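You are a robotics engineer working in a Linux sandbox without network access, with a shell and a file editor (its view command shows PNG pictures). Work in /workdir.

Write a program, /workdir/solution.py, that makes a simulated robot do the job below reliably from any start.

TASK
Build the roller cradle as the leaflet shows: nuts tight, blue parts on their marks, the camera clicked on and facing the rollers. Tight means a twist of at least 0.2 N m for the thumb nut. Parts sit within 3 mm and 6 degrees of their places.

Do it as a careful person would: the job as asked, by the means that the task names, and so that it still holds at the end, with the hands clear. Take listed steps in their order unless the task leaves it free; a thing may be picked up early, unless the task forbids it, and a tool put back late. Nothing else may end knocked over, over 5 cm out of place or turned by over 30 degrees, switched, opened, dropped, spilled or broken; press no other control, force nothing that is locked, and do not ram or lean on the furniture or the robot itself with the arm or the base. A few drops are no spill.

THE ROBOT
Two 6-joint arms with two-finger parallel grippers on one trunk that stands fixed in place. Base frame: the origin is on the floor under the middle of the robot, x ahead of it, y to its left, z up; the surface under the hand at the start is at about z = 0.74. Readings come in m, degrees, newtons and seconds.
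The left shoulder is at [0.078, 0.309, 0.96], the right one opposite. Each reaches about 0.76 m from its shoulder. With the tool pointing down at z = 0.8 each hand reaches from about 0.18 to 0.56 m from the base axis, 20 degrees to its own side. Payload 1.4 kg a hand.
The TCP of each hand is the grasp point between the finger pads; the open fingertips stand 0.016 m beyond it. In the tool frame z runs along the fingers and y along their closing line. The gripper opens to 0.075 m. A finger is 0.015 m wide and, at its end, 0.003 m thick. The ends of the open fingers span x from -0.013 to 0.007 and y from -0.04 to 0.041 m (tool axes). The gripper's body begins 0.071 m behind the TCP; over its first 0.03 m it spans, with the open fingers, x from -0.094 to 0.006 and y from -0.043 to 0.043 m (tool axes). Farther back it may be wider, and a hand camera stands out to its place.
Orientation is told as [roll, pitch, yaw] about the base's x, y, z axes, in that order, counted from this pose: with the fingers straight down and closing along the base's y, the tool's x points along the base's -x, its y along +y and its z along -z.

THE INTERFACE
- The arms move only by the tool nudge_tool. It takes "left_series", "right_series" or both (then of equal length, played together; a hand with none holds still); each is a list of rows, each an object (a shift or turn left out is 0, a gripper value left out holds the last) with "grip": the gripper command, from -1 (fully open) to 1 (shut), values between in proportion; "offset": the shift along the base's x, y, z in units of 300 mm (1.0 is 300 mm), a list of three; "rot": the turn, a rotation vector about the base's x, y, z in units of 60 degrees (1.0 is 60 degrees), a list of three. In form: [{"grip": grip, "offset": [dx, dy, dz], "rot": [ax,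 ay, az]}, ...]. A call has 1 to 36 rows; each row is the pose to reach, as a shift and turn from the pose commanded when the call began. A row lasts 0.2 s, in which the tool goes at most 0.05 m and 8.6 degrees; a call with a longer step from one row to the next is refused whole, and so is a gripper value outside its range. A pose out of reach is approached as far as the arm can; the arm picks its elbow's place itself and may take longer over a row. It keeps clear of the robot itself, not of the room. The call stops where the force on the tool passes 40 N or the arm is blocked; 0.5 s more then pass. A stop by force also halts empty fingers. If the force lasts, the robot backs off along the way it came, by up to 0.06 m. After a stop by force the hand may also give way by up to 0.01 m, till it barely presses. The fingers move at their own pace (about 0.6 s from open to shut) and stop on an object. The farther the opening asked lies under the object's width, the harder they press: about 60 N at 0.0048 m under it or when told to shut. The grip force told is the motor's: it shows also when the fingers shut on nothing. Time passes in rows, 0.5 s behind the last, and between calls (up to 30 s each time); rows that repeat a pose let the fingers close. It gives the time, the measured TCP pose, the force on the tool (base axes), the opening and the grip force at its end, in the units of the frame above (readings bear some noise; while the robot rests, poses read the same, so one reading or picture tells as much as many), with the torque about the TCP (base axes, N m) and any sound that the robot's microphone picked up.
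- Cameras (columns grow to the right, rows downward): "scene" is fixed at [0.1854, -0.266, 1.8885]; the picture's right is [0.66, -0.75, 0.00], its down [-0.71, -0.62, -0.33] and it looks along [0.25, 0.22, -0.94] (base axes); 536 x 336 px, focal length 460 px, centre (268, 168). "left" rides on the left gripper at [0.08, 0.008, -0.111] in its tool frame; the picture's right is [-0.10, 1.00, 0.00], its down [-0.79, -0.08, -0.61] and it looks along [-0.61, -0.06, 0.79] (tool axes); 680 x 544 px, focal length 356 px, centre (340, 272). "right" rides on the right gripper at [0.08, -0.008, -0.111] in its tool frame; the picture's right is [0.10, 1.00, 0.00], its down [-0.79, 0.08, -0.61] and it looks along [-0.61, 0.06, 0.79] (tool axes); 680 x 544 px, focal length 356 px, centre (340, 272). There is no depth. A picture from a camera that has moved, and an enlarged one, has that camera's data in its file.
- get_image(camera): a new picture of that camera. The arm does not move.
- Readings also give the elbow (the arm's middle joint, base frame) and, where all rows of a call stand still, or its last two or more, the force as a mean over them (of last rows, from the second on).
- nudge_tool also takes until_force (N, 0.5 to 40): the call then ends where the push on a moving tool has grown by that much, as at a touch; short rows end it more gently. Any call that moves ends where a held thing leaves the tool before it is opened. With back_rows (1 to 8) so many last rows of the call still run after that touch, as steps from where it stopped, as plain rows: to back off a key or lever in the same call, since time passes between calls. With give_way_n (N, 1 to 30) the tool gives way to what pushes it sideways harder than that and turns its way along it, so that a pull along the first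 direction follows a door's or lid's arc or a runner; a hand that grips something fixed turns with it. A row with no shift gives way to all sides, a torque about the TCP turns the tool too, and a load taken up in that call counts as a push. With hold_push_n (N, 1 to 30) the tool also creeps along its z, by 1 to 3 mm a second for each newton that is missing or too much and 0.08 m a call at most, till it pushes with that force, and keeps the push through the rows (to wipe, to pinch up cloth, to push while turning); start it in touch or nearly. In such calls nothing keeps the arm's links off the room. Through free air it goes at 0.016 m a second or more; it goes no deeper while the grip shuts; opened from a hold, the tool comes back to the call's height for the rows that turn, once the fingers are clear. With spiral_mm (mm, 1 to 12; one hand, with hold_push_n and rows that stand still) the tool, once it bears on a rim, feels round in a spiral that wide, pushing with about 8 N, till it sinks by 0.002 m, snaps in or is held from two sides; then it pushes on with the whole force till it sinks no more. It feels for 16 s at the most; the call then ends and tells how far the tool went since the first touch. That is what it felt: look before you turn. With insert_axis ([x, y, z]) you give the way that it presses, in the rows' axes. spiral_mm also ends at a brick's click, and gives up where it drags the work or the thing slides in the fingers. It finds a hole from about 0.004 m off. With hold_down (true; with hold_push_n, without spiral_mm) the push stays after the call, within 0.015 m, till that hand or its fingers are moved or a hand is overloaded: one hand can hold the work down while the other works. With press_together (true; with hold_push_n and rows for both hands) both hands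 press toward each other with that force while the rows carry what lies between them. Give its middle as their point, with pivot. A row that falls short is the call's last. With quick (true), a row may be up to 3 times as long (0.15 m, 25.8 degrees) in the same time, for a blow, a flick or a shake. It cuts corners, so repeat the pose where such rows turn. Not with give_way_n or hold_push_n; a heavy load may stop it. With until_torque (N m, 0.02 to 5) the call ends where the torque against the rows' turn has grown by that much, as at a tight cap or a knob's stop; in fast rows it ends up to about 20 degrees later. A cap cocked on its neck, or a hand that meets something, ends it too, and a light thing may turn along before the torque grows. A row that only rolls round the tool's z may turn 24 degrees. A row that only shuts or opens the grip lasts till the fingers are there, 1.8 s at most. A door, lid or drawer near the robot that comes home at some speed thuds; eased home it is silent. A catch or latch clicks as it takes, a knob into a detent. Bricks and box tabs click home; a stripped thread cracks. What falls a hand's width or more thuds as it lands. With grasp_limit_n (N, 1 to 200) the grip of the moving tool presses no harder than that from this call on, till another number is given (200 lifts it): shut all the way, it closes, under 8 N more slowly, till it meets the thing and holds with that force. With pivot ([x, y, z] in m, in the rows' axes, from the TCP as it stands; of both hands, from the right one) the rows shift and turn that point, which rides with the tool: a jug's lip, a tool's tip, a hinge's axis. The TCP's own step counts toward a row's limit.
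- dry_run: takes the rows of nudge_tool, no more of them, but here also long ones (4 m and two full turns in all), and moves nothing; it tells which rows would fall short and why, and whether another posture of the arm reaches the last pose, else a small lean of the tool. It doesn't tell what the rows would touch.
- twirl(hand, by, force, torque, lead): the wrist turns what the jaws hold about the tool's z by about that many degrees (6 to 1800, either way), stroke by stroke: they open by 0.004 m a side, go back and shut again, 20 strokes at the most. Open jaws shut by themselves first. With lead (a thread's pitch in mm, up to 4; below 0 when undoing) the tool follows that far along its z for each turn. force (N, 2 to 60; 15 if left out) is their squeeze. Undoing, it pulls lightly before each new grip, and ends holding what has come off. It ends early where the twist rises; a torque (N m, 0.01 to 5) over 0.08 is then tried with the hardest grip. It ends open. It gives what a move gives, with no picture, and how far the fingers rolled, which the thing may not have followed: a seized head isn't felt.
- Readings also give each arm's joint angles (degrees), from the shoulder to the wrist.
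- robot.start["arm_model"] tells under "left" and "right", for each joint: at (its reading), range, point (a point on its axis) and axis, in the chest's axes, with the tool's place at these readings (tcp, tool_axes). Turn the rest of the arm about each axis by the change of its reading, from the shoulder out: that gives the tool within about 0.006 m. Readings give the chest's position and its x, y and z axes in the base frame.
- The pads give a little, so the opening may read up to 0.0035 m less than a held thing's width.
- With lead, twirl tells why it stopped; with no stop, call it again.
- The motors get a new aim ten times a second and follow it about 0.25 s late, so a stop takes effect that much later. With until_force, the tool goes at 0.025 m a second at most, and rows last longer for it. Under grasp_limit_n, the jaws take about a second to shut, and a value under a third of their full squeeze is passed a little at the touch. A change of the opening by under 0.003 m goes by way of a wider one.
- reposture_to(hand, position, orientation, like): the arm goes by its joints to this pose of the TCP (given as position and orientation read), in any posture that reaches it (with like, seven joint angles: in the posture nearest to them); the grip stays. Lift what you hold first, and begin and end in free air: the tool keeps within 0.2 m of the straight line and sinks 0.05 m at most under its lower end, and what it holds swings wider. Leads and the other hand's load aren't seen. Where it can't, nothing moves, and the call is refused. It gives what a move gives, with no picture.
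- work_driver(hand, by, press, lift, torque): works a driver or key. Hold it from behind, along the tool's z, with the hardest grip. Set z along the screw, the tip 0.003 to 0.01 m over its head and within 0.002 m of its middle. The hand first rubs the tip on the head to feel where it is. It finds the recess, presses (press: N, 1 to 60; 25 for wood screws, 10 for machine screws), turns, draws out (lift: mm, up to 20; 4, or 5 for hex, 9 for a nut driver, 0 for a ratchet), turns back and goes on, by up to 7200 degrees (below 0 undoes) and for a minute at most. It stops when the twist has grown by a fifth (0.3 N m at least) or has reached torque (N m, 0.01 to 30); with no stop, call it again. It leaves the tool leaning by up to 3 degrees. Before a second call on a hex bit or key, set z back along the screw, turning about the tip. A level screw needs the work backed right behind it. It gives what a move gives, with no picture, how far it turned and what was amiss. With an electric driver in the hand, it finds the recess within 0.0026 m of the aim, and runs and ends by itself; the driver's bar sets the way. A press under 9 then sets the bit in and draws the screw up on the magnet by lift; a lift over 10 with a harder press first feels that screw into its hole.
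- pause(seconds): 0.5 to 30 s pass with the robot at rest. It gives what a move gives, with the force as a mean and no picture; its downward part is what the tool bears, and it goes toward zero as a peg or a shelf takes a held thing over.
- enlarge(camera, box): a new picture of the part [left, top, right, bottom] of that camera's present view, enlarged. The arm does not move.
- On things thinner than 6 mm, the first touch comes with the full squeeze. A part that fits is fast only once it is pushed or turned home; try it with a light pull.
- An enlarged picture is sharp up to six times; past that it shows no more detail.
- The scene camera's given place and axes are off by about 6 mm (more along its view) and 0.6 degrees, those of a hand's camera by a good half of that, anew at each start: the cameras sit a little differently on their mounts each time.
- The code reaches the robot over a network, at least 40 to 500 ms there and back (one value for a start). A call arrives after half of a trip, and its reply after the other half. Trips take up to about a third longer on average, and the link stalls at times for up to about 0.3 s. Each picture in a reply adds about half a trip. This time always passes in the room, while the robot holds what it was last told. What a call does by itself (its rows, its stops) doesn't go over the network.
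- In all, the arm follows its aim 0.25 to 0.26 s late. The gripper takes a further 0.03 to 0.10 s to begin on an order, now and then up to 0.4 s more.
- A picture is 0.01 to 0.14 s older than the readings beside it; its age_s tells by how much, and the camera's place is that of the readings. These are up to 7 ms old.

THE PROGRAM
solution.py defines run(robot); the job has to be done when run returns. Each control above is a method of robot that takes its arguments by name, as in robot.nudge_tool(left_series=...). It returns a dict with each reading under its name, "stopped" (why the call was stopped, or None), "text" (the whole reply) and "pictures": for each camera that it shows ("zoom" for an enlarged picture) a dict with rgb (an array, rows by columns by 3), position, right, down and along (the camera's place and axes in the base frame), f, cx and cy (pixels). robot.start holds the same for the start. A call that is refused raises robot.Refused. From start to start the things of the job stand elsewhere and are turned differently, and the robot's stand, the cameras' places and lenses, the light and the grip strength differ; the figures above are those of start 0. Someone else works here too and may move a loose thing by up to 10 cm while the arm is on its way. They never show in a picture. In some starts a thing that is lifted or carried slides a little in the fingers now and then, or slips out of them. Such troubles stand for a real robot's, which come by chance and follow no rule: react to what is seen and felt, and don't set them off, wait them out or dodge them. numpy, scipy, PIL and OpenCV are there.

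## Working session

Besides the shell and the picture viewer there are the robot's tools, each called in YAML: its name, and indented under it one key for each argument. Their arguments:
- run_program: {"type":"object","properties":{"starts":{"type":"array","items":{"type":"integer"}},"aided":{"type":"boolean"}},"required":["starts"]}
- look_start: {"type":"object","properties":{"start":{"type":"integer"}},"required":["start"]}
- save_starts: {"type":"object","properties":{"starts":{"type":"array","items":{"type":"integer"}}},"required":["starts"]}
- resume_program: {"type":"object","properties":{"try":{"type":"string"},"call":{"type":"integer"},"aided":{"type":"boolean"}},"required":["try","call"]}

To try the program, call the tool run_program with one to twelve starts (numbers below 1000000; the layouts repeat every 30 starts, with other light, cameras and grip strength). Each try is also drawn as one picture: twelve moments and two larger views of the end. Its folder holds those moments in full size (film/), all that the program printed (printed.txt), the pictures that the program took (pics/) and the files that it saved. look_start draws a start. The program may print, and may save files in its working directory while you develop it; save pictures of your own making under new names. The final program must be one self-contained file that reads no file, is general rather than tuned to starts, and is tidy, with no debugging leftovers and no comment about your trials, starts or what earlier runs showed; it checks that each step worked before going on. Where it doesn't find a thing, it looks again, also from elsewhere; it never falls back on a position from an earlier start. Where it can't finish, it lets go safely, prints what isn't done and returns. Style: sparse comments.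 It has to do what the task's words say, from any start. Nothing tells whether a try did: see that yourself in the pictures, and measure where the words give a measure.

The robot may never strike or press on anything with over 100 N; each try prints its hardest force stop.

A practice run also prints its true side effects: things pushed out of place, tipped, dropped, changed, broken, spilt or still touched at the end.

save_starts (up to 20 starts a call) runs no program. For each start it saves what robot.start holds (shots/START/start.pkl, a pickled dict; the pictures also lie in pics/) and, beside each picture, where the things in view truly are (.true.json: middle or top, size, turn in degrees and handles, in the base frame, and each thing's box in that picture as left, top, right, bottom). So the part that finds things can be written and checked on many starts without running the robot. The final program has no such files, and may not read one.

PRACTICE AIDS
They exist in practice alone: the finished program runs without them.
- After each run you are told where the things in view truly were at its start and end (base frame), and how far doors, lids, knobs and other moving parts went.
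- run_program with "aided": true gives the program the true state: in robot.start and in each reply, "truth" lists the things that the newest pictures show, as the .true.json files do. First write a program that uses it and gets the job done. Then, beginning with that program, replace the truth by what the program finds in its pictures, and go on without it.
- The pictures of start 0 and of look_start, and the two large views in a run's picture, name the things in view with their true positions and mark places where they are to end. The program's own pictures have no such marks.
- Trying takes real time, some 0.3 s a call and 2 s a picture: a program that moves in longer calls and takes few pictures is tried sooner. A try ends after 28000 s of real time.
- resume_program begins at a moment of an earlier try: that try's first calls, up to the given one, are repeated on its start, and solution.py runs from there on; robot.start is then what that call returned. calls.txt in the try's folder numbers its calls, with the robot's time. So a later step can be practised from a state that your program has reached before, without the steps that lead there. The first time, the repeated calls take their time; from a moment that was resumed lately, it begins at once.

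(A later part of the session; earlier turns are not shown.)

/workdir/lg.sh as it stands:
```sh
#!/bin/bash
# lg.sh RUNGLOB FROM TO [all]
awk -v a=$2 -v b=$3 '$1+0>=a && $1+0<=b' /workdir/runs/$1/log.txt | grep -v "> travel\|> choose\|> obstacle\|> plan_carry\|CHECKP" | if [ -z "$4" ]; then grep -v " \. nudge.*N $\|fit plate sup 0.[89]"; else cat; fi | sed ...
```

run_program:
  starts: [210,211,212,213,214,215,216,217,218,219,220,237]

```text
start 210: the program ran to its end; ended at 2494 s after 1456 calls; force stops 0; side effects: none; picture: runs/034_start210/film.png
truly, at the start (base frame, m): cradle bracket middle [0.374, 0.243, 0.76], turned 165.0 degrees; cradle bracket middle [0.455, 0.122, 0.76], turned -167.0 degrees; cradle bracket middle [0.66, -0.14, 0.76], turned 124.0 degrees; cradle bracket middle [0.723, -0.384, 0.76], turned -15.0 degrees; cradle rail middle [0.376, -0.254, 0.75], turned -105.0 degrees; roller saddle middle [0.526, 0.314, 0.767], turned 177.0 degrees; roller middle [0.465, -0.401, 0.77], turned -94.0 degrees; roller middle [0.515, -0.404, 0.77], turned -94.0 degrees; roller saddle middle [0.359, 0.127, 0.767], turned -143.0 degrees; roller middle [0.565, -0.408, 0.77], turned -94.0 degrees; roller middle [0.615, -0.411, 0.77], turned -94.0 degrees; end stop middle [0.36, 0.009, 0.79], turned -26.0 degrees; camera post middle [0.545, -0.313, 0.788], turned 77.0 degrees; thumb nut middle [0.579, 0.386, 0.766], turned -156.0 degrees; thumb nut middle [0.564, 0.053, 0.778], turned 176.0 degrees; thumb nut middle [0.674, 0.088, 0.766], turned 94.0 degrees
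truly, at the end (base frame, m): cradle bracket middle [0.58, -0.005, 0.772], turned -91.0 degrees; cradle bracket middle [0.581, -0.195, 0.772], turned -90.0 degrees; cradle bracket middle [0.519, -0.195, 0.772], turned 90.0 degrees; cradle bracket middle [0.519, -0.005, 0.772], turned 90.0 degrees; cradle rail middle [0.55, -0.1, 0.762], turned -90.0 degrees; roller saddle middle [0.55, -0.059, 0.78], turned 90.0 degrees; roller middle [0.527, -0.142, 0.802], turned -91.0 degrees; roller middle [0.527, -0.058, 0.802], turned -90.0 degrees; roller saddle middle [0.55, -0.142, 0.78], turned 90.0 degrees; roller middle [0.573, -0.143, 0.802], turned -90.0 degrees; roller middle [0.573, -0.059, 0.802], turned -91.0 degrees; end stop middle [0.55, 0.038, 0.803], turned -90.0 degrees; camera post middle [0.55, -0.239, 0.801], turned 90.0 degrees; thumb nut middle [0.514, 0.008, 0.783], turned 166.0 degrees; thumb nut middle [0.514, -0.208, 0.783], turned 147.0 degrees; thumb nut middle [0.586, 0.008, 0.783], turned 86.0 degrees
The cradle is built.
['240 the bracket is not where it was'] calls 1456 pics 266 t 2494 real 3348 cpu 173 MB 306

start 211: the program ran to its end; ended at 2259 s after 1305 calls; force stops 0; side effects: none; picture: runs/034_start211/film.png
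truly, at the start (base frame, m): cradle bracket middle [0.435, 0.041, 0.76], turned -104.0 degrees; cradle bracket middle [0.583, 0.169, 0.76], turned -148.0 degrees; cradle bracket middle [0.561, -0.356, 0.76], turned -148.0 degrees; cradle bracket middle [0.633, -0.321, 0.76], turned -102.0 degrees; cradle rail middle [0.338, -0.166, 0.75], turned -98.0 degrees; roller saddle middle [0.69, 0.052, 0.767], turned 57.0 degrees; roller middle [0.433, -0.459, 0.77], turned -126.0 degrees; roller middle [0.473, -0.488, 0.77], turned -126.0 degrees; roller saddle middle [0.443, 0.125, 0.767], turned 159.0 degrees; roller middle [0.514, -0.518, 0.77], turned -126.0 degrees; roller middle [0.554, -0.548, 0.77], turned -126.0 degrees; end stop middle [0.479, 0.203, 0.79], turned -173.0 degrees; camera post middle [0.372, -0.383, 0.788], turned 20.0 degrees; thumb nut middle [0.693, 0.356, 0.766], turned -1.0 degrees; thumb nut middle [0.4, 0.318, 0.766], turned 58.0 degrees; thumb nut middle [0.543, -0.134, 0.778], turned -161.0 degrees
truly, at the end (base frame, m): cradle bracket middle [0.519, -0.195, 0.772], turned 89.0 degrees; cradle bracket middle [0.52, -0.006, 0.772], turned 88.0 degrees; cradle bracket middle [0.581, -0.196, 0.772], turned -90.0 degrees; cradle bracket middle [0.581, -0.005, 0.772], turned -90.0 degrees; cradle rail middle [0.55, -0.101, 0.762], turned -90.0 degrees; roller saddle middle [0.55, -0.059, 0.78], turned 90.0 degrees; roller middle [0.526, -0.059, 0.802], turned -90.0 degrees; roller middle [0.573, -0.059, 0.802], turned -90.0 degrees; roller saddle middle [0.549, -0.142, 0.78], turned 90.0 degrees; roller middle [0.526, -0.141, 0.802], turned -91.0 degrees; roller middle [0.572, -0.143, 0.802], turned -90.0 degrees; end stop middle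 [0.55, 0.038, 0.803], turned -90.0 degrees; camera post middle [0.549, -0.238, 0.801], turned 90.0 degrees; thumb nut middle [0.586, 0.008, 0.783], turned 4.0 degrees; thumb nut middle [0.514, 0.008, 0.783], turned 32.0 degrees; thumb nut middle [0.586, -0.208, 0.783], turned 178.0 degrees
The cradle is built.
[] calls 1305 pics 230 t 2259 real 2923 cpu 100 MB 348

start 212: the program ran to its end; ended at 2061 s after 1276 calls; force stops 0; side effects: none; picture: runs/034_start212/film.png
truly, at the start (base frame, m): cradle bracket middle [0.336, 0.209, 0.76], turned -147.0 degrees; cradle bracket middle [0.442, 0.274, 0.76], turned 176.0 degrees; cradle bracket middle [0.479, -0.505, 0.76], turned -57.0 degrees; cradle bracket middle [0.627, 0.008, 0.76], turned -23.0 degrees; cradle rail middle [0.398, -0.097, 0.75], turned -85.0 degrees; roller saddle middle [0.353, 0.288, 0.767], turned 78.0 degrees; roller middle [0.402, -0.318, 0.77], turned -95.0 degrees; roller middle [0.452, -0.323, 0.77], turned -95.0 degrees; roller saddle middle [0.585, 0.099, 0.767], turned 92.0 degrees; roller middle [0.502, -0.327, 0.77], turned -95.0 degrees; roller middle [0.552, -0.332, 0.77], turned -95.0 degrees; end stop middle [0.49, 0.406, 0.79], turned -88.0 degrees; camera post middle [0.625, -0.301, 0.788], turned -130.0 degrees; thumb nut middle [0.476, 0.16, 0.766], turned 1.0 degrees; thumb nut middle [0.365, 0.39, 0.766], turned 34.0 degrees; thumb nut middle [0.674, 0.343, 0.766], turned 88.0 degrees
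truly, at the end (base frame, m): cradle bracket middle [0.531, -0.145, 0.772], turned -90.0 degrees; cradle bracket middle [0.469, 0.045, 0.772], turned 90.0 degrees; cradle bracket middle [0.469, -0.145, 0.772], turned 90.0 degrees; cradle bracket middle [0.53, 0.045, 0.772], turned -90.0 degrees; cradle rail middle [0.5, -0.05, 0.762], turned -90.0 degrees; roller saddle middle [0.5, -0.092, 0.78], turned 89.0 degrees; roller middle [0.523, -0.007, 0.802], turned -90.0 degrees; roller middle [0.477, -0.092, 0.802], turned -91.0 degrees; roller saddle middle [0.5, -0.007, 0.78], turned 90.0 degrees; roller middle [0.477, -0.008, 0.802], turned -90.0 degrees; roller middle [0.522, -0.092, 0.802], turned -91.0 degrees; end stop middle [0.5, 0.088, 0.803], turned -90.0 degrees; camera post middle [0.499, -0.19, 0.801], turned -90.0 degrees; thumb nut middle [0.536, -0.158, 0.783], turned 38.0 degrees; thumb nut middle [0.464, 0.058, 0.783], turned -16.0 degrees; thumb nut middle [0.464, -0.158, 0.783], turned -23.0 degrees
The cradle is built.
['369 the thumb nut is not where it was'] calls 1276 pics 259 t 2061 real 2801 cpu 98 MB 378

start 213: the program ran to its end; ended at 1827 s after 1051 calls; force stops 0; side effects: none; picture: runs/034_start213/film.png
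truly, at the start (base frame, m): cradle bracket middle [0.626, 0.342, 0.76], turned -94.0 degrees; cradle bracket middle [0.51, 0.139, 0.76], turned 32.0 degrees; cradle bracket middle [0.359, -0.412, 0.76], turned 163.0 degrees; cradle bracket middle [0.561, -0.388, 0.76], turned 115.0 degrees; cradle rail middle [0.307, 0.156, 0.75], turned 88.0 degrees; roller saddle middle [0.255, 0.073, 0.767], turned 166.0 degrees; roller middle [0.512, -0.49, 0.77], turned -86.0 degrees; roller middle [0.562, -0.487, 0.77], turned -86.0 degrees; roller saddle middle [0.54, 0.06, 0.767], turned -60.0 degrees; roller middle [0.612, -0.483, 0.77], turned -86.0 degrees; roller middle [0.662, -0.48, 0.77], turned -86.0 degrees; end stop middle [0.309, -0.126, 0.79], turned 29.0 degrees; camera post middle [0.37, -0.281, 0.788], turned -105.0 degrees; thumb nut middle [0.45, 0.357, 0.766], turned -140.0 degrees; thumb nut middle [0.591, 0.199, 0.766], turned 174.0 degrees; thumb nut middle [0.516, 0.286, 0.778], turned -61.0 degrees
truly, at the end (base frame, m): cradle bracket middle [0.481, -0.005, 0.772], turned -90.0 degrees; cradle bracket middle [0.419, -0.005, 0.772], turned 90.0 degrees; cradle bracket middle [0.419, -0.195, 0.772], turned 89.0 degrees; cradle bracket middle [0.481, -0.195, 0.772], turned -90.0 degrees; cradle rail middle [0.45, -0.101, 0.762], turned 90.0 degrees; roller saddle middle [0.45, -0.142, 0.78], turned 91.0 degrees; roller middle [0.472, -0.142, 0.802], turned -89.0 degrees; roller middle [0.427, -0.059, 0.802], turned -90.0 degrees; roller saddle middle [0.45, -0.058, 0.78], turned -90.0 degrees; roller middle [0.473, -0.058, 0.802], turned -90.0 degrees; roller middle [0.426, -0.143, 0.802], turned -89.0 degrees; end stop middle [0.45, 0.038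, 0.803], turned -90.0 degrees; camera post middle [0.449, -0.238, 0.801], turned -90.0 degrees; thumb nut middle [0.486, 0.008, 0.783], turned -179.0 degrees; thumb nut middle [0.486, -0.208, 0.783], turned 147.0 degrees; thumb nut middle [0.414, -0.208, 0.783], turned 158.0 degrees
The cradle is built.
[] calls 1051 pics 207 t 1827 real 2467 cpu 105 MB 348

start 214: the program ran to its end; ended at 1652 s after 1007 calls; force stops 0; side effects: none; picture: runs/034_start214/film.png
truly, at the start (base frame, m): cradle bracket middle [0.269, 0.396, 0.76], turned 140.0 degrees; cradle bracket middle [0.337, 0.131, 0.76], turned -113.0 degrees; cradle bracket middle [0.474, -0.335, 0.76], turned -96.0 degrees; cradle bracket middle [0.384, -0.269, 0.76], turned 77.0 degrees; cradle rail middle [0.27, -0.101, 0.75], turned 89.0 degrees; roller saddle middle [0.343, 0.362, 0.767], turned 0.0 degrees; roller middle [0.41, -0.496, 0.77], turned -71.0 degrees; roller middle [0.458, -0.48, 0.77], turned -71.0 degrees; roller saddle middle [0.442, 0.4, 0.767], turned 159.0 degrees; roller middle [0.505, -0.464, 0.77], turned -71.0 degrees; roller middle [0.553, -0.448, 0.77], turned -71.0 degrees; end stop middle [0.331, 0.213, 0.79], turned 162.0 degrees; camera post middle [0.351, -0.367, 0.788], turned -144.0 degrees; thumb nut middle [0.585, 0.326, 0.766], turned -96.0 degrees; thumb nut middle [0.519, 0.18, 0.766], turned -52.0 degrees; thumb nut middle [0.33, 0.022, 0.766], turned 165.0 degrees
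truly, at the end (base frame, m): cradle bracket middle [0.42, 0.045, 0.772], turned 90.0 degrees; cradle bracket middle [0.481, 0.045, 0.772], turned -90.0 degrees; cradle bracket middle [0.481, -0.145, 0.772], turned -90.0 degrees; cradle bracket middle [0.419, -0.145, 0.772], turned 90.0 degrees; cradle rail middle [0.45, -0.049, 0.762], turned 90.0 degrees; roller saddle middle [0.45, -0.009, 0.78], turned 90.0 degrees; roller middle [0.473, -0.008, 0.802], turned -90.0 degrees; roller middle [0.427, -0.009, 0.802], turned -90.0 degrees; roller saddle middle [0.45, -0.092, 0.78], turned 90.0 degrees; roller middle [0.474, -0.093, 0.802], turned -90.0 degrees; roller middle [0.428, -0.092, 0.802], turned -90.0 degrees; end stop middle [0.45, 0.087, 0.803], turned -90.0 degrees; camera post middle [0.45, -0.188, 0.801], turned -90.0 degrees; thumb nut middle [0.414, 0.058, 0.783], turned -91.0 degrees; thumb nut middle [0.414, -0.158, 0.783], turned -19.0 degrees; thumb nut middle [0.486, -0.158, 0.783], turned 168.0 degrees
The cradle is built.
[] calls 1007 pics 209 t 1652 real 2330 cpu 101 MB 534

start 215: the program ran to its end; ended at 1651 s after 1065 calls; force stops 0; side effects: none; picture: runs/034_start215/film.png
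truly, at the start (base frame, m): cradle bracket middle [0.573, 0.244, 0.76], turned -80.0 degrees; cradle bracket middle [0.522, 0.515, 0.76], turned -29.0 degrees; cradle bracket middle [0.47, -0.218, 0.76], turned -26.0 degrees; cradle bracket middle [0.29, -0.253, 0.76], turned 159.0 degrees; cradle rail middle [0.237, 0.073, 0.75], turned 61.0 degrees; roller saddle middle [0.414, 0.487, 0.767], turned -103.0 degrees; roller middle [0.44, -0.334, 0.77], turned -76.0 degrees; roller middle [0.489, -0.322, 0.77], turned -76.0 degrees; roller saddle middle [0.377, 0.206, 0.767], turned -177.0 degrees; roller middle [0.537, -0.31, 0.77], turned -76.0 degrees; roller middle [0.586, -0.298, 0.77], turned -76.0 degrees; end stop middle [0.226, 0.248, 0.79], turned -173.0 degrees; camera post middle [0.347, -0.418, 0.788], turned 179.0 degrees; thumb nut middle [0.455, 0.276, 0.766], turned 41.0 degrees; thumb nut middle [0.418, 0.356, 0.778], turned -170.0 degrees; thumb nut middle [0.57, 0.404, 0.766], turned -51.0 degrees
truly, at the end (base frame, m): cradle bracket middle [0.431, -0.095, 0.772], turned -90.0 degrees; cradle bracket middle [0.431, 0.095, 0.772], turned -90.0 degrees; cradle bracket middle [0.369, -0.095, 0.772], turned 90.0 degrees; cradle bracket middle [0.369, 0.094, 0.772], turned 89.0 degrees; cradle rail middle [0.4, 0.0, 0.762], turned -90.0 degrees; roller saddle middle [0.4, -0.042, 0.78], turned -90.0 degrees; roller middle [0.423, -0.042, 0.802], turned -90.0 degrees; roller middle [0.378, 0.042, 0.802], turned -90.0 degrees; roller saddle middle [0.4, 0.043, 0.78], turned -90.0 degrees; roller middle [0.423, 0.042, 0.802], turned -90.0 degrees; roller middle [0.378, -0.041, 0.802], turned -90.0 degrees; end stop middle [0.4, 0.137, 0.803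], turned -90.0 degrees; camera post middle [0.4, -0.138, 0.801], turned -90.0 degrees; thumb nut middle [0.364, 0.108, 0.783], turned -73.0 degrees; thumb nut middle [0.436, 0.108, 0.783], turned 153.0 degrees; thumb nut middle [0.436, -0.108, 0.783], turned -92.0 degrees
The cradle is built.
['126 the bracket sits badly in the fingers', '153 the bracket sits badly in the fingers', '678 the rail needs another grasp'] calls 1065 pics 212 t 1650 real 2310 cpu 84 MB 261

start 216: the program ran to its end; ended at 1777 s after 1081 calls; force stops 0; side effects: none; picture: runs/034_start216/film.png
truly, at the start (base frame, m): cradle bracket middle [0.668, 0.35, 0.76], turned 9.0 degrees; cradle bracket middle [0.334, 0.169, 0.76], turned -32.0 degrees; cradle bracket middle [0.406, -0.289, 0.76], turned 22.0 degrees; cradle bracket middle [0.278, -0.259, 0.76], turned -178.0 degrees; cradle rail middle [0.266, -0.049, 0.75], turned 87.0 degrees; roller saddle middle [0.304, 0.405, 0.767], turned -40.0 degrees; roller middle [0.41, -0.469, 0.77], turned -72.0 degrees; roller middle [0.458, -0.454, 0.77], turned -72.0 degrees; roller saddle middle [0.495, 0.402, 0.767], turned 125.0 degrees; roller middle [0.506, -0.439, 0.77], turned -72.0 degrees; roller middle [0.553, -0.424, 0.77], turned -72.0 degrees; end stop middle [0.331, 0.297, 0.79], turned -2.0 degrees; camera post middle [0.266, -0.514, 0.788], turned -51.0 degrees; thumb nut middle [0.512, 0.167, 0.766], turned 127.0 degrees; thumb nut middle [0.39, 0.324, 0.766], turned -34.0 degrees; thumb nut middle [0.282, 0.258, 0.766], turned 114.0 degrees
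truly, at the end (base frame, m): cradle bracket middle [0.48, -0.145, 0.772], turned -91.0 degrees; cradle bracket middle [0.481, 0.045, 0.772], turned -90.0 degrees; cradle bracket middle [0.419, -0.145, 0.772], turned 90.0 degrees; cradle bracket middle [0.419, 0.045, 0.772], turned 90.0 degrees; cradle rail middle [0.45, -0.05, 0.762], turned 90.0 degrees; roller saddle middle [0.449, -0.093, 0.78], turned -90.0 degrees; roller middle [0.427, -0.008, 0.802], turned -90.0 degrees; roller middle [0.473, -0.008, 0.802], turned -90.0 degrees; roller saddle middle [0.45, -0.009, 0.78], turned 90.0 degrees; roller middle [0.472, -0.093, 0.802], turned -91.0 degrees; roller middle [0.427, -0.092, 0.802], turned -90.0 degrees; end stop middle [0.45, 0.088, 0.803], turned -90.0 degrees; camera post middle [0.45, -0.189, 0.801], turned -89.0 degrees; thumb nut middle [0.486, 0.058, 0.783], turned 145.0 degrees; thumb nut middle [0.414, 0.058, 0.783], turned 43.0 degrees; thumb nut middle [0.486, -0.158, 0.783], turned 56.0 degrees
The cradle is built.
['180 the thumb nut is not where it was'] calls 1081 pics 211 t 1777 real 2450 cpu 82 MB 353

start 217: the program ran to its end; ended at 2010 s after 1069 calls; force stops 0; side effects: none; picture: runs/034_start217/film.png
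truly, at the start (base frame, m): cradle bracket middle [0.594, 0.477, 0.76], turned -87.0 degrees; cradle bracket middle [0.298, 0.145, 0.76], turned -43.0 degrees; cradle bracket middle [0.247, -0.293, 0.76], turned -178.0 degrees; cradle bracket middle [0.587, -0.301, 0.76], turned 23.0 degrees; cradle rail middle [0.335, -0.075, 0.75], turned -104.0 degrees; roller saddle middle [0.49, 0.477, 0.767], turned 99.0 degrees; roller middle [0.357, -0.459, 0.77], turned -56.0 degrees; roller middle [0.398, -0.431, 0.77], turned -56.0 degrees; roller saddle middle [0.303, 0.237, 0.767], turned -93.0 degrees; roller middle [0.439, -0.403, 0.77], turned -56.0 degrees; roller middle [0.48, -0.374, 0.77], turned -56.0 degrees; end stop middle [0.357, 0.359, 0.79], turned 145.0 degrees; camera post middle [0.592, -0.071, 0.788], turned 150.0 degrees; thumb nut middle [0.575, 0.167, 0.766], turned -111.0 degrees; thumb nut middle [0.607, 0.417, 0.766], turned -170.0 degrees; thumb nut middle [0.477, 0.24, 0.766], turned -173.0 degrees
truly, at the end (base frame, m): cradle bracket middle [0.481, 0.095, 0.772], turned -90.0 degrees; cradle bracket middle [0.481, -0.095, 0.772], turned -90.0 degrees; cradle bracket middle [0.419, -0.095, 0.772], turned 90.0 degrees; cradle bracket middle [0.42, 0.095, 0.772], turned 90.0 degrees; cradle rail middle [0.45, 0.0, 0.762], turned -90.0 degrees; roller saddle middle [0.45, -0.042, 0.78], turned 90.0 degrees; roller middle [0.473, 0.043, 0.802], turned -90.0 degrees; roller middle [0.473, -0.042, 0.802], turned -90.0 degrees; roller saddle middle [0.45, 0.043, 0.78], turned -90.0 degrees; roller middle [0.427, -0.042, 0.802], turned -90.0 degrees; roller middle [0.427, 0.043, 0.802], turned -90.0 degrees; end stop middle [0.45, 0.138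, 0.803], turned -90.0 degrees; camera post middle [0.45, -0.138, 0.801], turned 90.0 degrees; thumb nut middle [0.414, -0.108, 0.783], turned -95.0 degrees; thumb nut middle [0.486, -0.108, 0.783], turned -1.0 degrees; thumb nut middle [0.414, 0.108, 0.783], turned 132.0 degrees
The cradle is built.
[] calls 1069 pics 223 t 2010 real 2732 cpu 188 MB 348

start 218: the program ran to its end; ended at 1797 s after 1070 calls; force stops 0; side effects: none; picture: runs/034_start218/film.png
truly, at the start (base frame, m): cradle bracket middle [0.323, 0.228, 0.76], turned 165.0 degrees; cradle bracket middle [0.635, 0.02, 0.76], turned -114.0 degrees; cradle bracket middle [0.678, -0.53, 0.76], turned -167.0 degrees; cradle bracket middle [0.349, -0.432, 0.76], turned 111.0 degrees; cradle rail middle [0.39, -0.014, 0.75], turned 96.0 degrees; roller saddle middle [0.324, -0.036, 0.767], turned -10.0 degrees; roller middle [0.423, -0.368, 0.77], turned -113.0 degrees; roller middle [0.469, -0.387, 0.77], turned -113.0 degrees; roller saddle middle [0.543, 0.37, 0.767], turned -119.0 degrees; roller middle [0.515, -0.407, 0.77], turned -113.0 degrees; roller middle [0.561, -0.426, 0.77], turned -113.0 degrees; end stop middle [0.574, 0.304, 0.79], turned -59.0 degrees; camera post middle [0.369, -0.266, 0.788], turned 78.0 degrees; thumb nut middle [0.492, 0.27, 0.778], turned 139.0 degrees; thumb nut middle [0.647, 0.225, 0.766], turned 155.0 degrees; thumb nut middle [0.513, -0.075, 0.778], turned -101.0 degrees
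truly, at the end (base frame, m): cradle bracket middle [0.469, 0.045, 0.772], turned 90.0 degrees; cradle bracket middle [0.531, 0.045, 0.772], turned -90.0 degrees; cradle bracket middle [0.531, -0.146, 0.772], turned -89.0 degrees; cradle bracket middle [0.469, -0.145, 0.772], turned 90.0 degrees; cradle rail middle [0.5, -0.05, 0.762], turned 90.0 degrees; roller saddle middle [0.5, -0.093, 0.78], turned -90.0 degrees; roller middle [0.478, -0.092, 0.802], turned -90.0 degrees; roller middle [0.523, -0.093, 0.802], turned -91.0 degrees; roller saddle middle [0.5, -0.008, 0.78], turned -90.0 degrees; roller middle [0.523, -0.008, 0.802], turned -90.0 degrees; roller middle [0.477, -0.008, 0.802], turned -90.0 degrees; end stop middle [0.5, 0.088, 0.803], turned -90.0 degrees; camera post middle [0.5, -0.188, 0.801], turned 90.0 degrees; thumb nut middle [0.464, 0.058, 0.783], turned 106.0 degrees; thumb nut middle [0.464, -0.158, 0.783], turned -55.0 degrees; thumb nut middle [0.536, -0.158, 0.783], turned -89.0 degrees
The cradle is built.
[] calls 1070 pics 202 t 1797 real 2380 cpu 72 MB 243

start 219: the program ran to its end; ended at 582 s after 221 calls; force stops 0; side effects: none; picture: runs/034_start219/film.png
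truly, at the start (base frame, m): cradle bracket middle [0.518, 0.108, 0.76], turned 178.0 degrees; cradle bracket middle [0.242, 0.069, 0.76], turned 148.0 degrees; cradle bracket middle [0.565, -0.399, 0.76], turned 149.0 degrees; cradle bracket middle [0.269, -0.269, 0.76], turned -118.0 degrees; cradle rail middle [0.501, -0.112, 0.75], turned -80.0 degrees; roller saddle middle [0.417, 0.417, 0.767], turned -108.0 degrees; roller middle [0.24, -0.38, 0.77], turned -91.0 degrees; roller middle [0.29, -0.381, 0.77], turned -91.0 degrees; roller saddle middle [0.609, 0.267, 0.767], turned 152.0 degrees; roller middle [0.34, -0.382, 0.77], turned -91.0 degrees; roller middle [0.39, -0.384, 0.77], turned -91.0 degrees; camera post middle [0.202, -0.033, 0.788], turned 9.0 degrees; thumb nut middle [0.266, 0.004, 0.766], turned 106.0 degrees; thumb nut middle [0.404, 0.032, 0.778], turned -3.0 degrees; thumb nut middle [0.262, 0.133, 0.766], turned 70.0 degrees; thumb nut middle [0.512, 0.159, 0.766], turned 97.0 degrees
truly, at the end (base frame, m): cradle bracket middle [0.431, -0.005, 0.772], turned -91.0 degrees; cradle bracket middle [0.383, -0.009, 0.781], turned 89.0 degrees; cradle bracket middle [0.431, -0.196, 0.772], turned -90.0 degrees; cradle bracket middle [0.269, -0.269, 0.76], turned -118.0 degrees; cradle rail middle [0.501, -0.112, 0.75], turned -80.0 degrees; roller saddle middle [0.417, 0.417, 0.767], turned -108.0 degrees; roller middle [0.24, -0.38, 0.77], turned -91.0 degrees; roller middle [0.29, -0.381, 0.77], turned -91.0 degrees; roller saddle middle [0.609, 0.267, 0.767], turned 152.0 degrees; roller middle [0.34, -0.382, 0.77], turned -91.0 degrees; roller middle [0.39, -0.384, 0.77], turned -91.0 degrees; end stop middle [0.216, 0.222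, 0.79], turned -85.0 degrees; camera post middle [0.202, -0.033, 0.788], turned 9.0 degrees; thumb nut middle [0.266, 0.004, 0.766], turned 106.0 degrees; thumb nut middle [0.512, 0.159, 0.766], turned 97.0 degrees; camera middle [0.206, -0.477, 0.755], turned 56.0 degrees
dev.Enough
['110 the bracket is not where it was', '160 stopped in row 6 (right hand): the held ', '195 no grasp reaches the bracket', '197 no grasp reaches the bracket', '199 no grasp reaches the bracket', '201 no grasp reaches the bracket', '207 no grasp reaches the bracket', '209 no grasp reaches the bracket', '211 no grasp reaches the bracket', '213 no grasp reaches the bracket', '217 no grasp reaches the bracket', '219 no grasp reaches the bracket', '221 no grasp reaches the bracket'] calls 221 pics 84 t 582 real 849 cpu 279 MB 409

start 220: the program ran to its end; ended at 1886 s after 1052 calls; force stops 0; side effects: none; picture: runs/034_start220/film.png
truly, at the start (base frame, m): cradle bracket middle [0.559, 0.201, 0.76], turned -118.0 degrees; cradle bracket middle [0.432, 0.17, 0.76], turned -98.0 degrees; cradle bracket middle [0.532, -0.285, 0.76], turned 14.0 degrees; cradle bracket middle [0.376, -0.257, 0.76], turned 85.0 degrees; cradle rail middle [0.333, -0.031, 0.75], turned 90.0 degrees; roller saddle middle [0.594, -0.017, 0.767], turned 120.0 degrees; roller middle [0.382, -0.385, 0.77], turned -87.0 degrees; roller middle [0.432, -0.383, 0.77], turned -87.0 degrees; roller saddle middle [0.318, 0.345, 0.767], turned -76.0 degrees; roller middle [0.482, -0.38, 0.77], turned -87.0 degrees; roller middle [0.532, -0.378, 0.77], turned -87.0 degrees; end stop middle [0.374, 0.258, 0.79], turned 28.0 degrees; camera post middle [0.694, -0.355, 0.788], turned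 -48.0 degrees; thumb nut middle [0.639, 0.366, 0.766], turned -76.0 degrees; thumb nut middle [0.429, 0.422, 0.766], turned 10.0 degrees; thumb nut middle [0.345, 0.19, 0.766], turned -98.0 degrees
truly, at the end (base frame, m): cradle bracket middle [0.47, 0.045, 0.772], turned 89.0 degrees; cradle bracket middle [0.531, 0.045, 0.772], turned -90.0 degrees; cradle bracket middle [0.469, -0.145, 0.772], turned 90.0 degrees; cradle bracket middle [0.531, -0.145, 0.772], turned -90.0 degrees; cradle rail middle [0.5, -0.05, 0.762], turned 90.0 degrees; roller saddle middle [0.5, -0.091, 0.78], turned 89.0 degrees; roller middle [0.477, -0.091, 0.802], turned -91.0 degrees; roller middle [0.522, -0.091, 0.802], turned -92.0 degrees; roller saddle middle [0.499, -0.008, 0.78], turned -90.0 degrees; roller middle [0.522, -0.007, 0.802], turned -90.0 degrees; roller middle [0.476, -0.008, 0.802], turned -90.0 degrees; end stop middle [0.5, 0.088, 0.803], turned -91.0 degrees; camera post middle [0.5, -0.188, 0.801], turned -90.0 degrees; thumb nut middle [0.464, -0.158, 0.783], turned -134.0 degrees; thumb nut middle [0.464, 0.058, 0.783], turned -110.0 degrees; thumb nut middle [0.536, -0.158, 0.783], turned -143.0 degrees
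The cradle is built.
[] calls 1052 pics 210 t 1886 real 2448 cpu 68 MB 254

start 237: the program ran to its end; ended at 2147 s after 1135 calls; force stops 0; side effects: none; picture: runs/034_start237/film.png
truly, at the start (base frame, m): cradle bracket middle [0.673, 0.219, 0.76], turned -59.0 degrees; cradle bracket middle [0.435, 0.211, 0.76], turned -88.0 degrees; cradle bracket middle [0.691, -0.315, 0.76], turned -6.0 degrees; cradle bracket middle [0.794, -0.347, 0.76], turned -17.0 degrees; cradle rail middle [0.426, -0.138, 0.75], turned 94.0 degrees; roller saddle middle [0.575, 0.232, 0.767], turned 37.0 degrees; roller middle [0.475, -0.366, 0.77], turned -107.0 degrees; roller middle [0.523, -0.38, 0.77], turned -107.0 degrees; roller saddle middle [0.559, 0.407, 0.767], turned -35.0 degrees; roller middle [0.571, -0.395, 0.77], turned -107.0 degrees; roller middle [0.618, -0.409, 0.77], turned -107.0 degrees; end stop middle [0.427, 0.376, 0.79], turned 83.0 degrees; camera post middle [0.362, -0.165, 0.788], turned -108.0 degrees; thumb nut middle [0.572, 0.084, 0.778], turned -162.0 degrees; thumb nut middle [0.665, 0.335, 0.778], turned -35.0 degrees; thumb nut middle [0.515, 0.48, 0.766], turned 78.0 degrees
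truly, at the end (base frame, m): cradle bracket middle [0.581, 0.095, 0.772], turned -91.0 degrees; cradle bracket middle [0.581, -0.095, 0.772], turned -90.0 degrees; cradle bracket middle [0.519, -0.095, 0.772], turned 90.0 degrees; cradle bracket middle [0.519, 0.095, 0.772], turned 90.0 degrees; cradle rail middle [0.55, 0.0, 0.762], turned 90.0 degrees; roller saddle middle [0.55, -0.043, 0.78], turned 90.0 degrees; roller middle [0.526, -0.043, 0.802], turned -90.0 degrees; roller middle [0.572, -0.043, 0.802], turned -90.0 degrees; roller saddle middle [0.55, 0.042, 0.78], turned -90.0 degrees; roller middle [0.527, 0.042, 0.802], turned -90.0 degrees; roller middle [0.573, 0.042, 0.802], turned -90.0 degrees; end stop middle [0.549, 0.138, 0.803], turned -90.0 degrees; camera post middle [0.55, -0.138, 0.801], turned -90.0 degrees; thumb nut middle [0.586, -0.108, 0.783], turned 77.0 degrees; thumb nut middle [0.514, -0.108, 0.783], turned 142.0 degrees; thumb nut middle [0.514, 0.108, 0.783], turned 38.0 degrees
The cradle is built.
[] calls 1135 pics 213 t 2147 real 2781 cpu 103 MB 349
```

```bash
cd /workdir; ./lg.sh 034_start219 150 205; ls runs/034_start219 | head -30; wc -l src/*.py
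```

```text
 150 260.1 fit bracket sup 0.84 seen 173 d [0.5 0.1 0.1 0.7 0.2 -0.3] x2 3
 150 260.1 fit bracket sup 0.84 seen 174 d [-0.0 -0.0 -0.0 0.1 0.1 -0.0] x2 0
 150 260.1 fit bracket sup 0.72 seen 172 d [-0.1 -0.0 -0.1 0.2 0.1 0.0] x2 0
 153 263.4 settle 3 [0.8 1.3 -1.5 0.3 0.1 -0.2] -> [0.9 0.4 0.4 0.3 0.2 -0.1] 
 156 266.2 fit bracket sup 0.83 seen 137 d [-0.5 -0.0 0.8 0.1 -0.4 -0.7] x2 1
 156 266.2 > seat right <at bracket [-95 -30]>
 156 266.2 > bring right 0.029
 158 271.1 fit bracket sup 0.86 seen 107 d [-0.1 0.1 -0.1 0.0 -0.2 0.2] x2 0
 159 273.4 . nudge r 6 [386.9 -5.6 814.8] F [0 0 0] Tz 0.01 gap 0.0 41N STOP stopped in row 6 (right hand): the held thing left the tool; the commanded pose is now the me
 160 274.2 . repos r 0 [386.9 -5.6 814.8] F [-1 0 -0] Tz 0.00 gap 0.0 40N 
 160 274.2 TROUBLE stopped in row 6 (right hand): the held thing left the tool; the commanded pose is now the measured one
 160 274.2 PRINT Trying again: stopped in row 6 (right hand): the held thing left the tool; the commanded pose is now the measured one.
 160 274.2 > recover
 161 276.2 > inspect
 161 276.2 > hunt
 161 276.2 > scan_at 0.26
 163 279.1 fit nut sup 0.80 seen 47 d [0.3 -0.0 -0.8 -0.1 -0.1 0.9] x2 1
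 163 279.1 fit nut sup 0.86 seen 25 d [-0.1 1.1 -0.1 0.1 -0.1 -0.5] x2 0
 163 279.1 fit nut sup 0.81 seen 43 d [0.1 0.5 -0.9 0.2 0.1 -1.0] x2 2
 163 279.1 fit rail sup 0.86 seen 185 d [-1.1 0.9 -0.9 -0.0 -0.7 -0.2] x2 5
 163 279.1 > scan_at 0.26
 165 288.6 . repos l 0 [97.6 523.6 1030.4] F [-0 1 -1] Tz -0.03 gap 65.9 0N 
 167 293.5 fit board sup 0.72 seen 73 d [-6.8 0.3 0.1 0.1 -0.0 0.2] x2 5
 167 293.5 fit nut sup 0.79 seen 42 d [0.4 -0.6 -0.8 0.0 -0.1 -0.2] x2 1
 167 293.5 fit nut sup 0.86 seen 49 d [0.1 -1.0 -0.7 -0.1 0.0 -1.8] x2 1
 167 293.5 fit rail sup 0.79 seen 126 d [-0.7 -0.9 -0.1 -0.0 -0.1 -0.0] x2 0
 167 293.5 fit nut sup 0.84 seen 39 d [-0.7 0.1 -0.6 0.1 -0.2 0.0] x2 1
 167 293.5 < scan_at cpu 8
 167 293.5 > scan_at 0.26
 169 306.9 . repos r 0 [97.1 -524.2 1029.1] F [-0 -0 0] Tz 0.02 gap 74.9 0N 
 171 312.0 fit nut sup 0.78 seen 38 d [0.1 -0.4 -0.3 -0.0 -0.1 0.7] x2 0
 171 312.0 fit nut sup 0.85 seen 51 d [0.2 1.0 -0.9 0.1 0.0 0.0] x2 1
 171 312.0 fit rail sup 0.84 seen 257 d [0.2 0.5 -0.2 -0.1 0.1 0.1] x2 0
 171 312.0 < scan_at cpu 13
 171 312.0 > scan_at 0.26
 173 326.9 fit post sup 0.85 seen 66 d [0.8 -0.4 0.8 0.0 0.1 0.6] x2 1
 173 326.9 fit nut sup 0.81 seen 38 d [0.5 -0.0 -0.8 0.2 -0.0 0.0] x2 1
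 173 326.9 fit nut sup 0.84 seen 34 d [0.0 0.2 -0.5 0.1 0.0 -0.4] x2 0
 173 326.9 < scan_at cpu 9
 173 326.9 < hunt cpu 33
 173 326.9 > overview
 188 341.3 < overview cpu 6
 188 341.3 > search
 188 341.3 > scan_at
 189 349.2 . repos l 0 [97.7 524.3 1029.4] F [1 0 0] Tz -0.03 gap 75.0 0N 
 191 353.5 fit board sup 0.81 seen 126 d [1.5 0.7 -0.0 -0.1 1.0 -0.0] x2 7
 191 353.5 fit saddle sup 0.92 seen 89 d [-4.1 0.7 -0.4 0.0 0.0 -0.2] x2 2
 191 353.5 fit saddle sup 0.96 seen 109 d [-1.9 0.0 0.4 -0.1 0.0 -0.0] x2 1
 191 353.5 fit nut sup 0.79 seen 26 d [0.4 -0.2 -0.3 -0.1 -0.2 -0.9] x2 1
 191 353.5 fit nut sup 0.86 seen 51 d [-0.4 -0.7 -0.7 -0.0 -0.1 0.5] x2 1
 191 353.5 < scan_at cpu 6
 191 353.5 > scan_at
 193 364.6 . repos r 0 [96.5 -524.1 1029.5] F [0 0 -0] Tz -0.02 gap 74.9 0N 
 195 369.5 fit nut sup 0.84 seen 52 d [-0.4 -0.1 -0.8 -0.0 -0.0 1.9] x2 1
 195 369.5 fit rail sup 0.85 seen 276 d [0.1 -0.3 -0.4 0.2 -0.6 0.0] x2 3
 195 369.5 fit nut sup 0.83 seen 41 d [0.2 0.4 -0.5 0.0 0.0 -0.1] x2 1
 195 369.5 < search cpu 9
 195 369.5 < recover cpu 47
 195 369.5 > advance <at bracket [-95 -30]>
 195 369.5 < choose <bracket [377 -5 779]> 
 195 369.5 < plan_carry cpu 15
 195 369.5 TROUBLE no grasp reaches the bracket
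 195 369.5 PRINT Trying again: no grasp reaches the bracket.
 195 369.5 > recover
 195 369.5 > inspect
 195 369.5 > hunt
 195 369.5 > scan_at 0.26
 197 389.1 fit nut sup 0.79 seen 46 d [-0.1 0.4 -0.7 -0.1 0.0 1.0] x2 1
 197 389.1 fit nut sup 0.84 seen 30 d [-1.0 0.5 -0.5 0.1 -0.1 0.8] x2 1
 197 389.1 fit nut sup 0.85 seen 43 d [-0.4 0.2 -0.8 0.2 0.1 -0.9] x2 2
 197 389.1 fit rail sup 0.84 seen 229 d [0.2 0.8 -0.8 0.0 -0.6 -0.0] x2 4
 197 389.1 > search
 197 389.1 > advance <at bracket [-95 -30]>
 197 389.1 < choose <bracket [376 -3 779]> 
 197 389.1 < plan_carry cpu 14
 197 389.1 TROUBLE no grasp reaches the bracket
 197 389.1 PRINT Trying again: no grasp reaches the bracket.
 197 389.1 > recover
 197 389.1 > inspect
 197 389.1 > hunt
 197 389.1 > scan_at 0.26
 199 408.1 fit nut sup 0.82 seen 46 d [-0.1 0.2 -0.6 -0.0 -0.0 1.2] x2 1
 199 408.1 fit nut sup 0.85 seen 30 d [0.0 0.0 -0.4 0.0 -0.1 0.8] x2 0
 199 408.1 fit nut sup 0.85 seen 43 d [-0.1 -0.0 -0.7 0.2 0.1 -0.3] x2 1
 199 408.1 fit rail sup 0.86 seen 229 d [0.1 0.0 -0.8 -0.0 -0.7 -0.0] x2 4
 199 408.1 > search
 199 408.1 > advance <at bracket [-95 -30]>
 199 408.1 < choose <bracket [376 -2 778]> 
 199 408.1 < plan_carry cpu 14
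 199 408.1 TROUBLE no grasp reaches the bracket
 199 408.1 PRINT Trying again: no grasp reaches the bracket.
 199 408.1 > recover
 199 408.1 > inspect
 199 408.1 > hunt
 199 408.1 > scan_at 0.26
 201 426.4 fit nut sup 0.81 seen 46 d [0.3 0.2 -0.7 0.0 0.0 0.0] x2 1
 201 426.4 fit nut sup 0.84 seen 30 d [0.4 -0.1 -0.4 0.0 -0.1 0.2] x2 0
 201 426.4 fit nut sup 0.83 seen 43 d [0.2 0.2 -0.8 0.2 0.1 -0.4] x2 1
 201 426.4 fit rail sup 0.85 seen 226 d [0.0 -0.0 -0.8 -0.0 -0.7 -0.1] x2 4
 201 426.4 > search
 201 426.4 > advance <at bracket [-95 -30]>
 201 426.4 < choose <bracket [376 -2 778]> 
 201 426.4 < plan_carry cpu 14
 201 426.4 TROUBLE no grasp reaches the bracket
 201 426.4 PRINT Trying again: no grasp reaches the bracket.
 201 426.4 > recover
 201 426.4 > inspect
 201 426.4 > hunt
 201 426.4 > scan_at 0.26
 203 444.9 fit nut sup 0.81 seen 46 d [-0.3 -0.1 -0.6 -0.0 0.1 1.3] x2 1
 203 444.9 fit nut sup 0.84 seen 30 d [-0.3 -0.1 -0.4 0.1 -0.1 -0.1] x2 0
 203 444.9 fit nut sup 0.83 seen 43 d [-0.2 -0.2 -0.7 0.2 0.1 0.1] x2 1
 203 444.9 fit rail sup 0.85 seen 226 d [0.0 -0.1 -0.8 -0.0 -0.7 0.1] x2 4
 203 444.9 < scan_at cpu 6
 203 444.9 > scan_at 0.26
 205 457.3 . repos l 0 [97.6 523.2 1029.4] F [0 -0 0] Tz 0.00 gap 75.0 0N 
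calls.txt
ck0049.pkl
ck0074.pkl
ck0106.pkl
ck0115.pkl
ck0145.pkl
ck0195.pkl
ck0197.pkl
ck0199.pkl
ck0201.pkl
ck0207.pkl
ck0209.pkl
ck0211.pkl
ck0213.pkl
ck0217.pkl
ck0219.pkl
ck0221.pkl
film
film.png
log.txt
o
pics
printed.txt
s
sends.pkl
solution.py
   146 src/a_geo.py
    61 src/b_kin.py
   155 src/c_shape.py
    99 src/d_parts.py
   176 src/e_fit.py
    93 src/f_cal.py
   193 src/g_things.py
   318 src/h_find.py
    77 src/i_body.py
   214 src/j_arm.py
   237 src/k_plan.py
   235 src/l_eyes.py
   503 src/m_job.py
  2507 total
```

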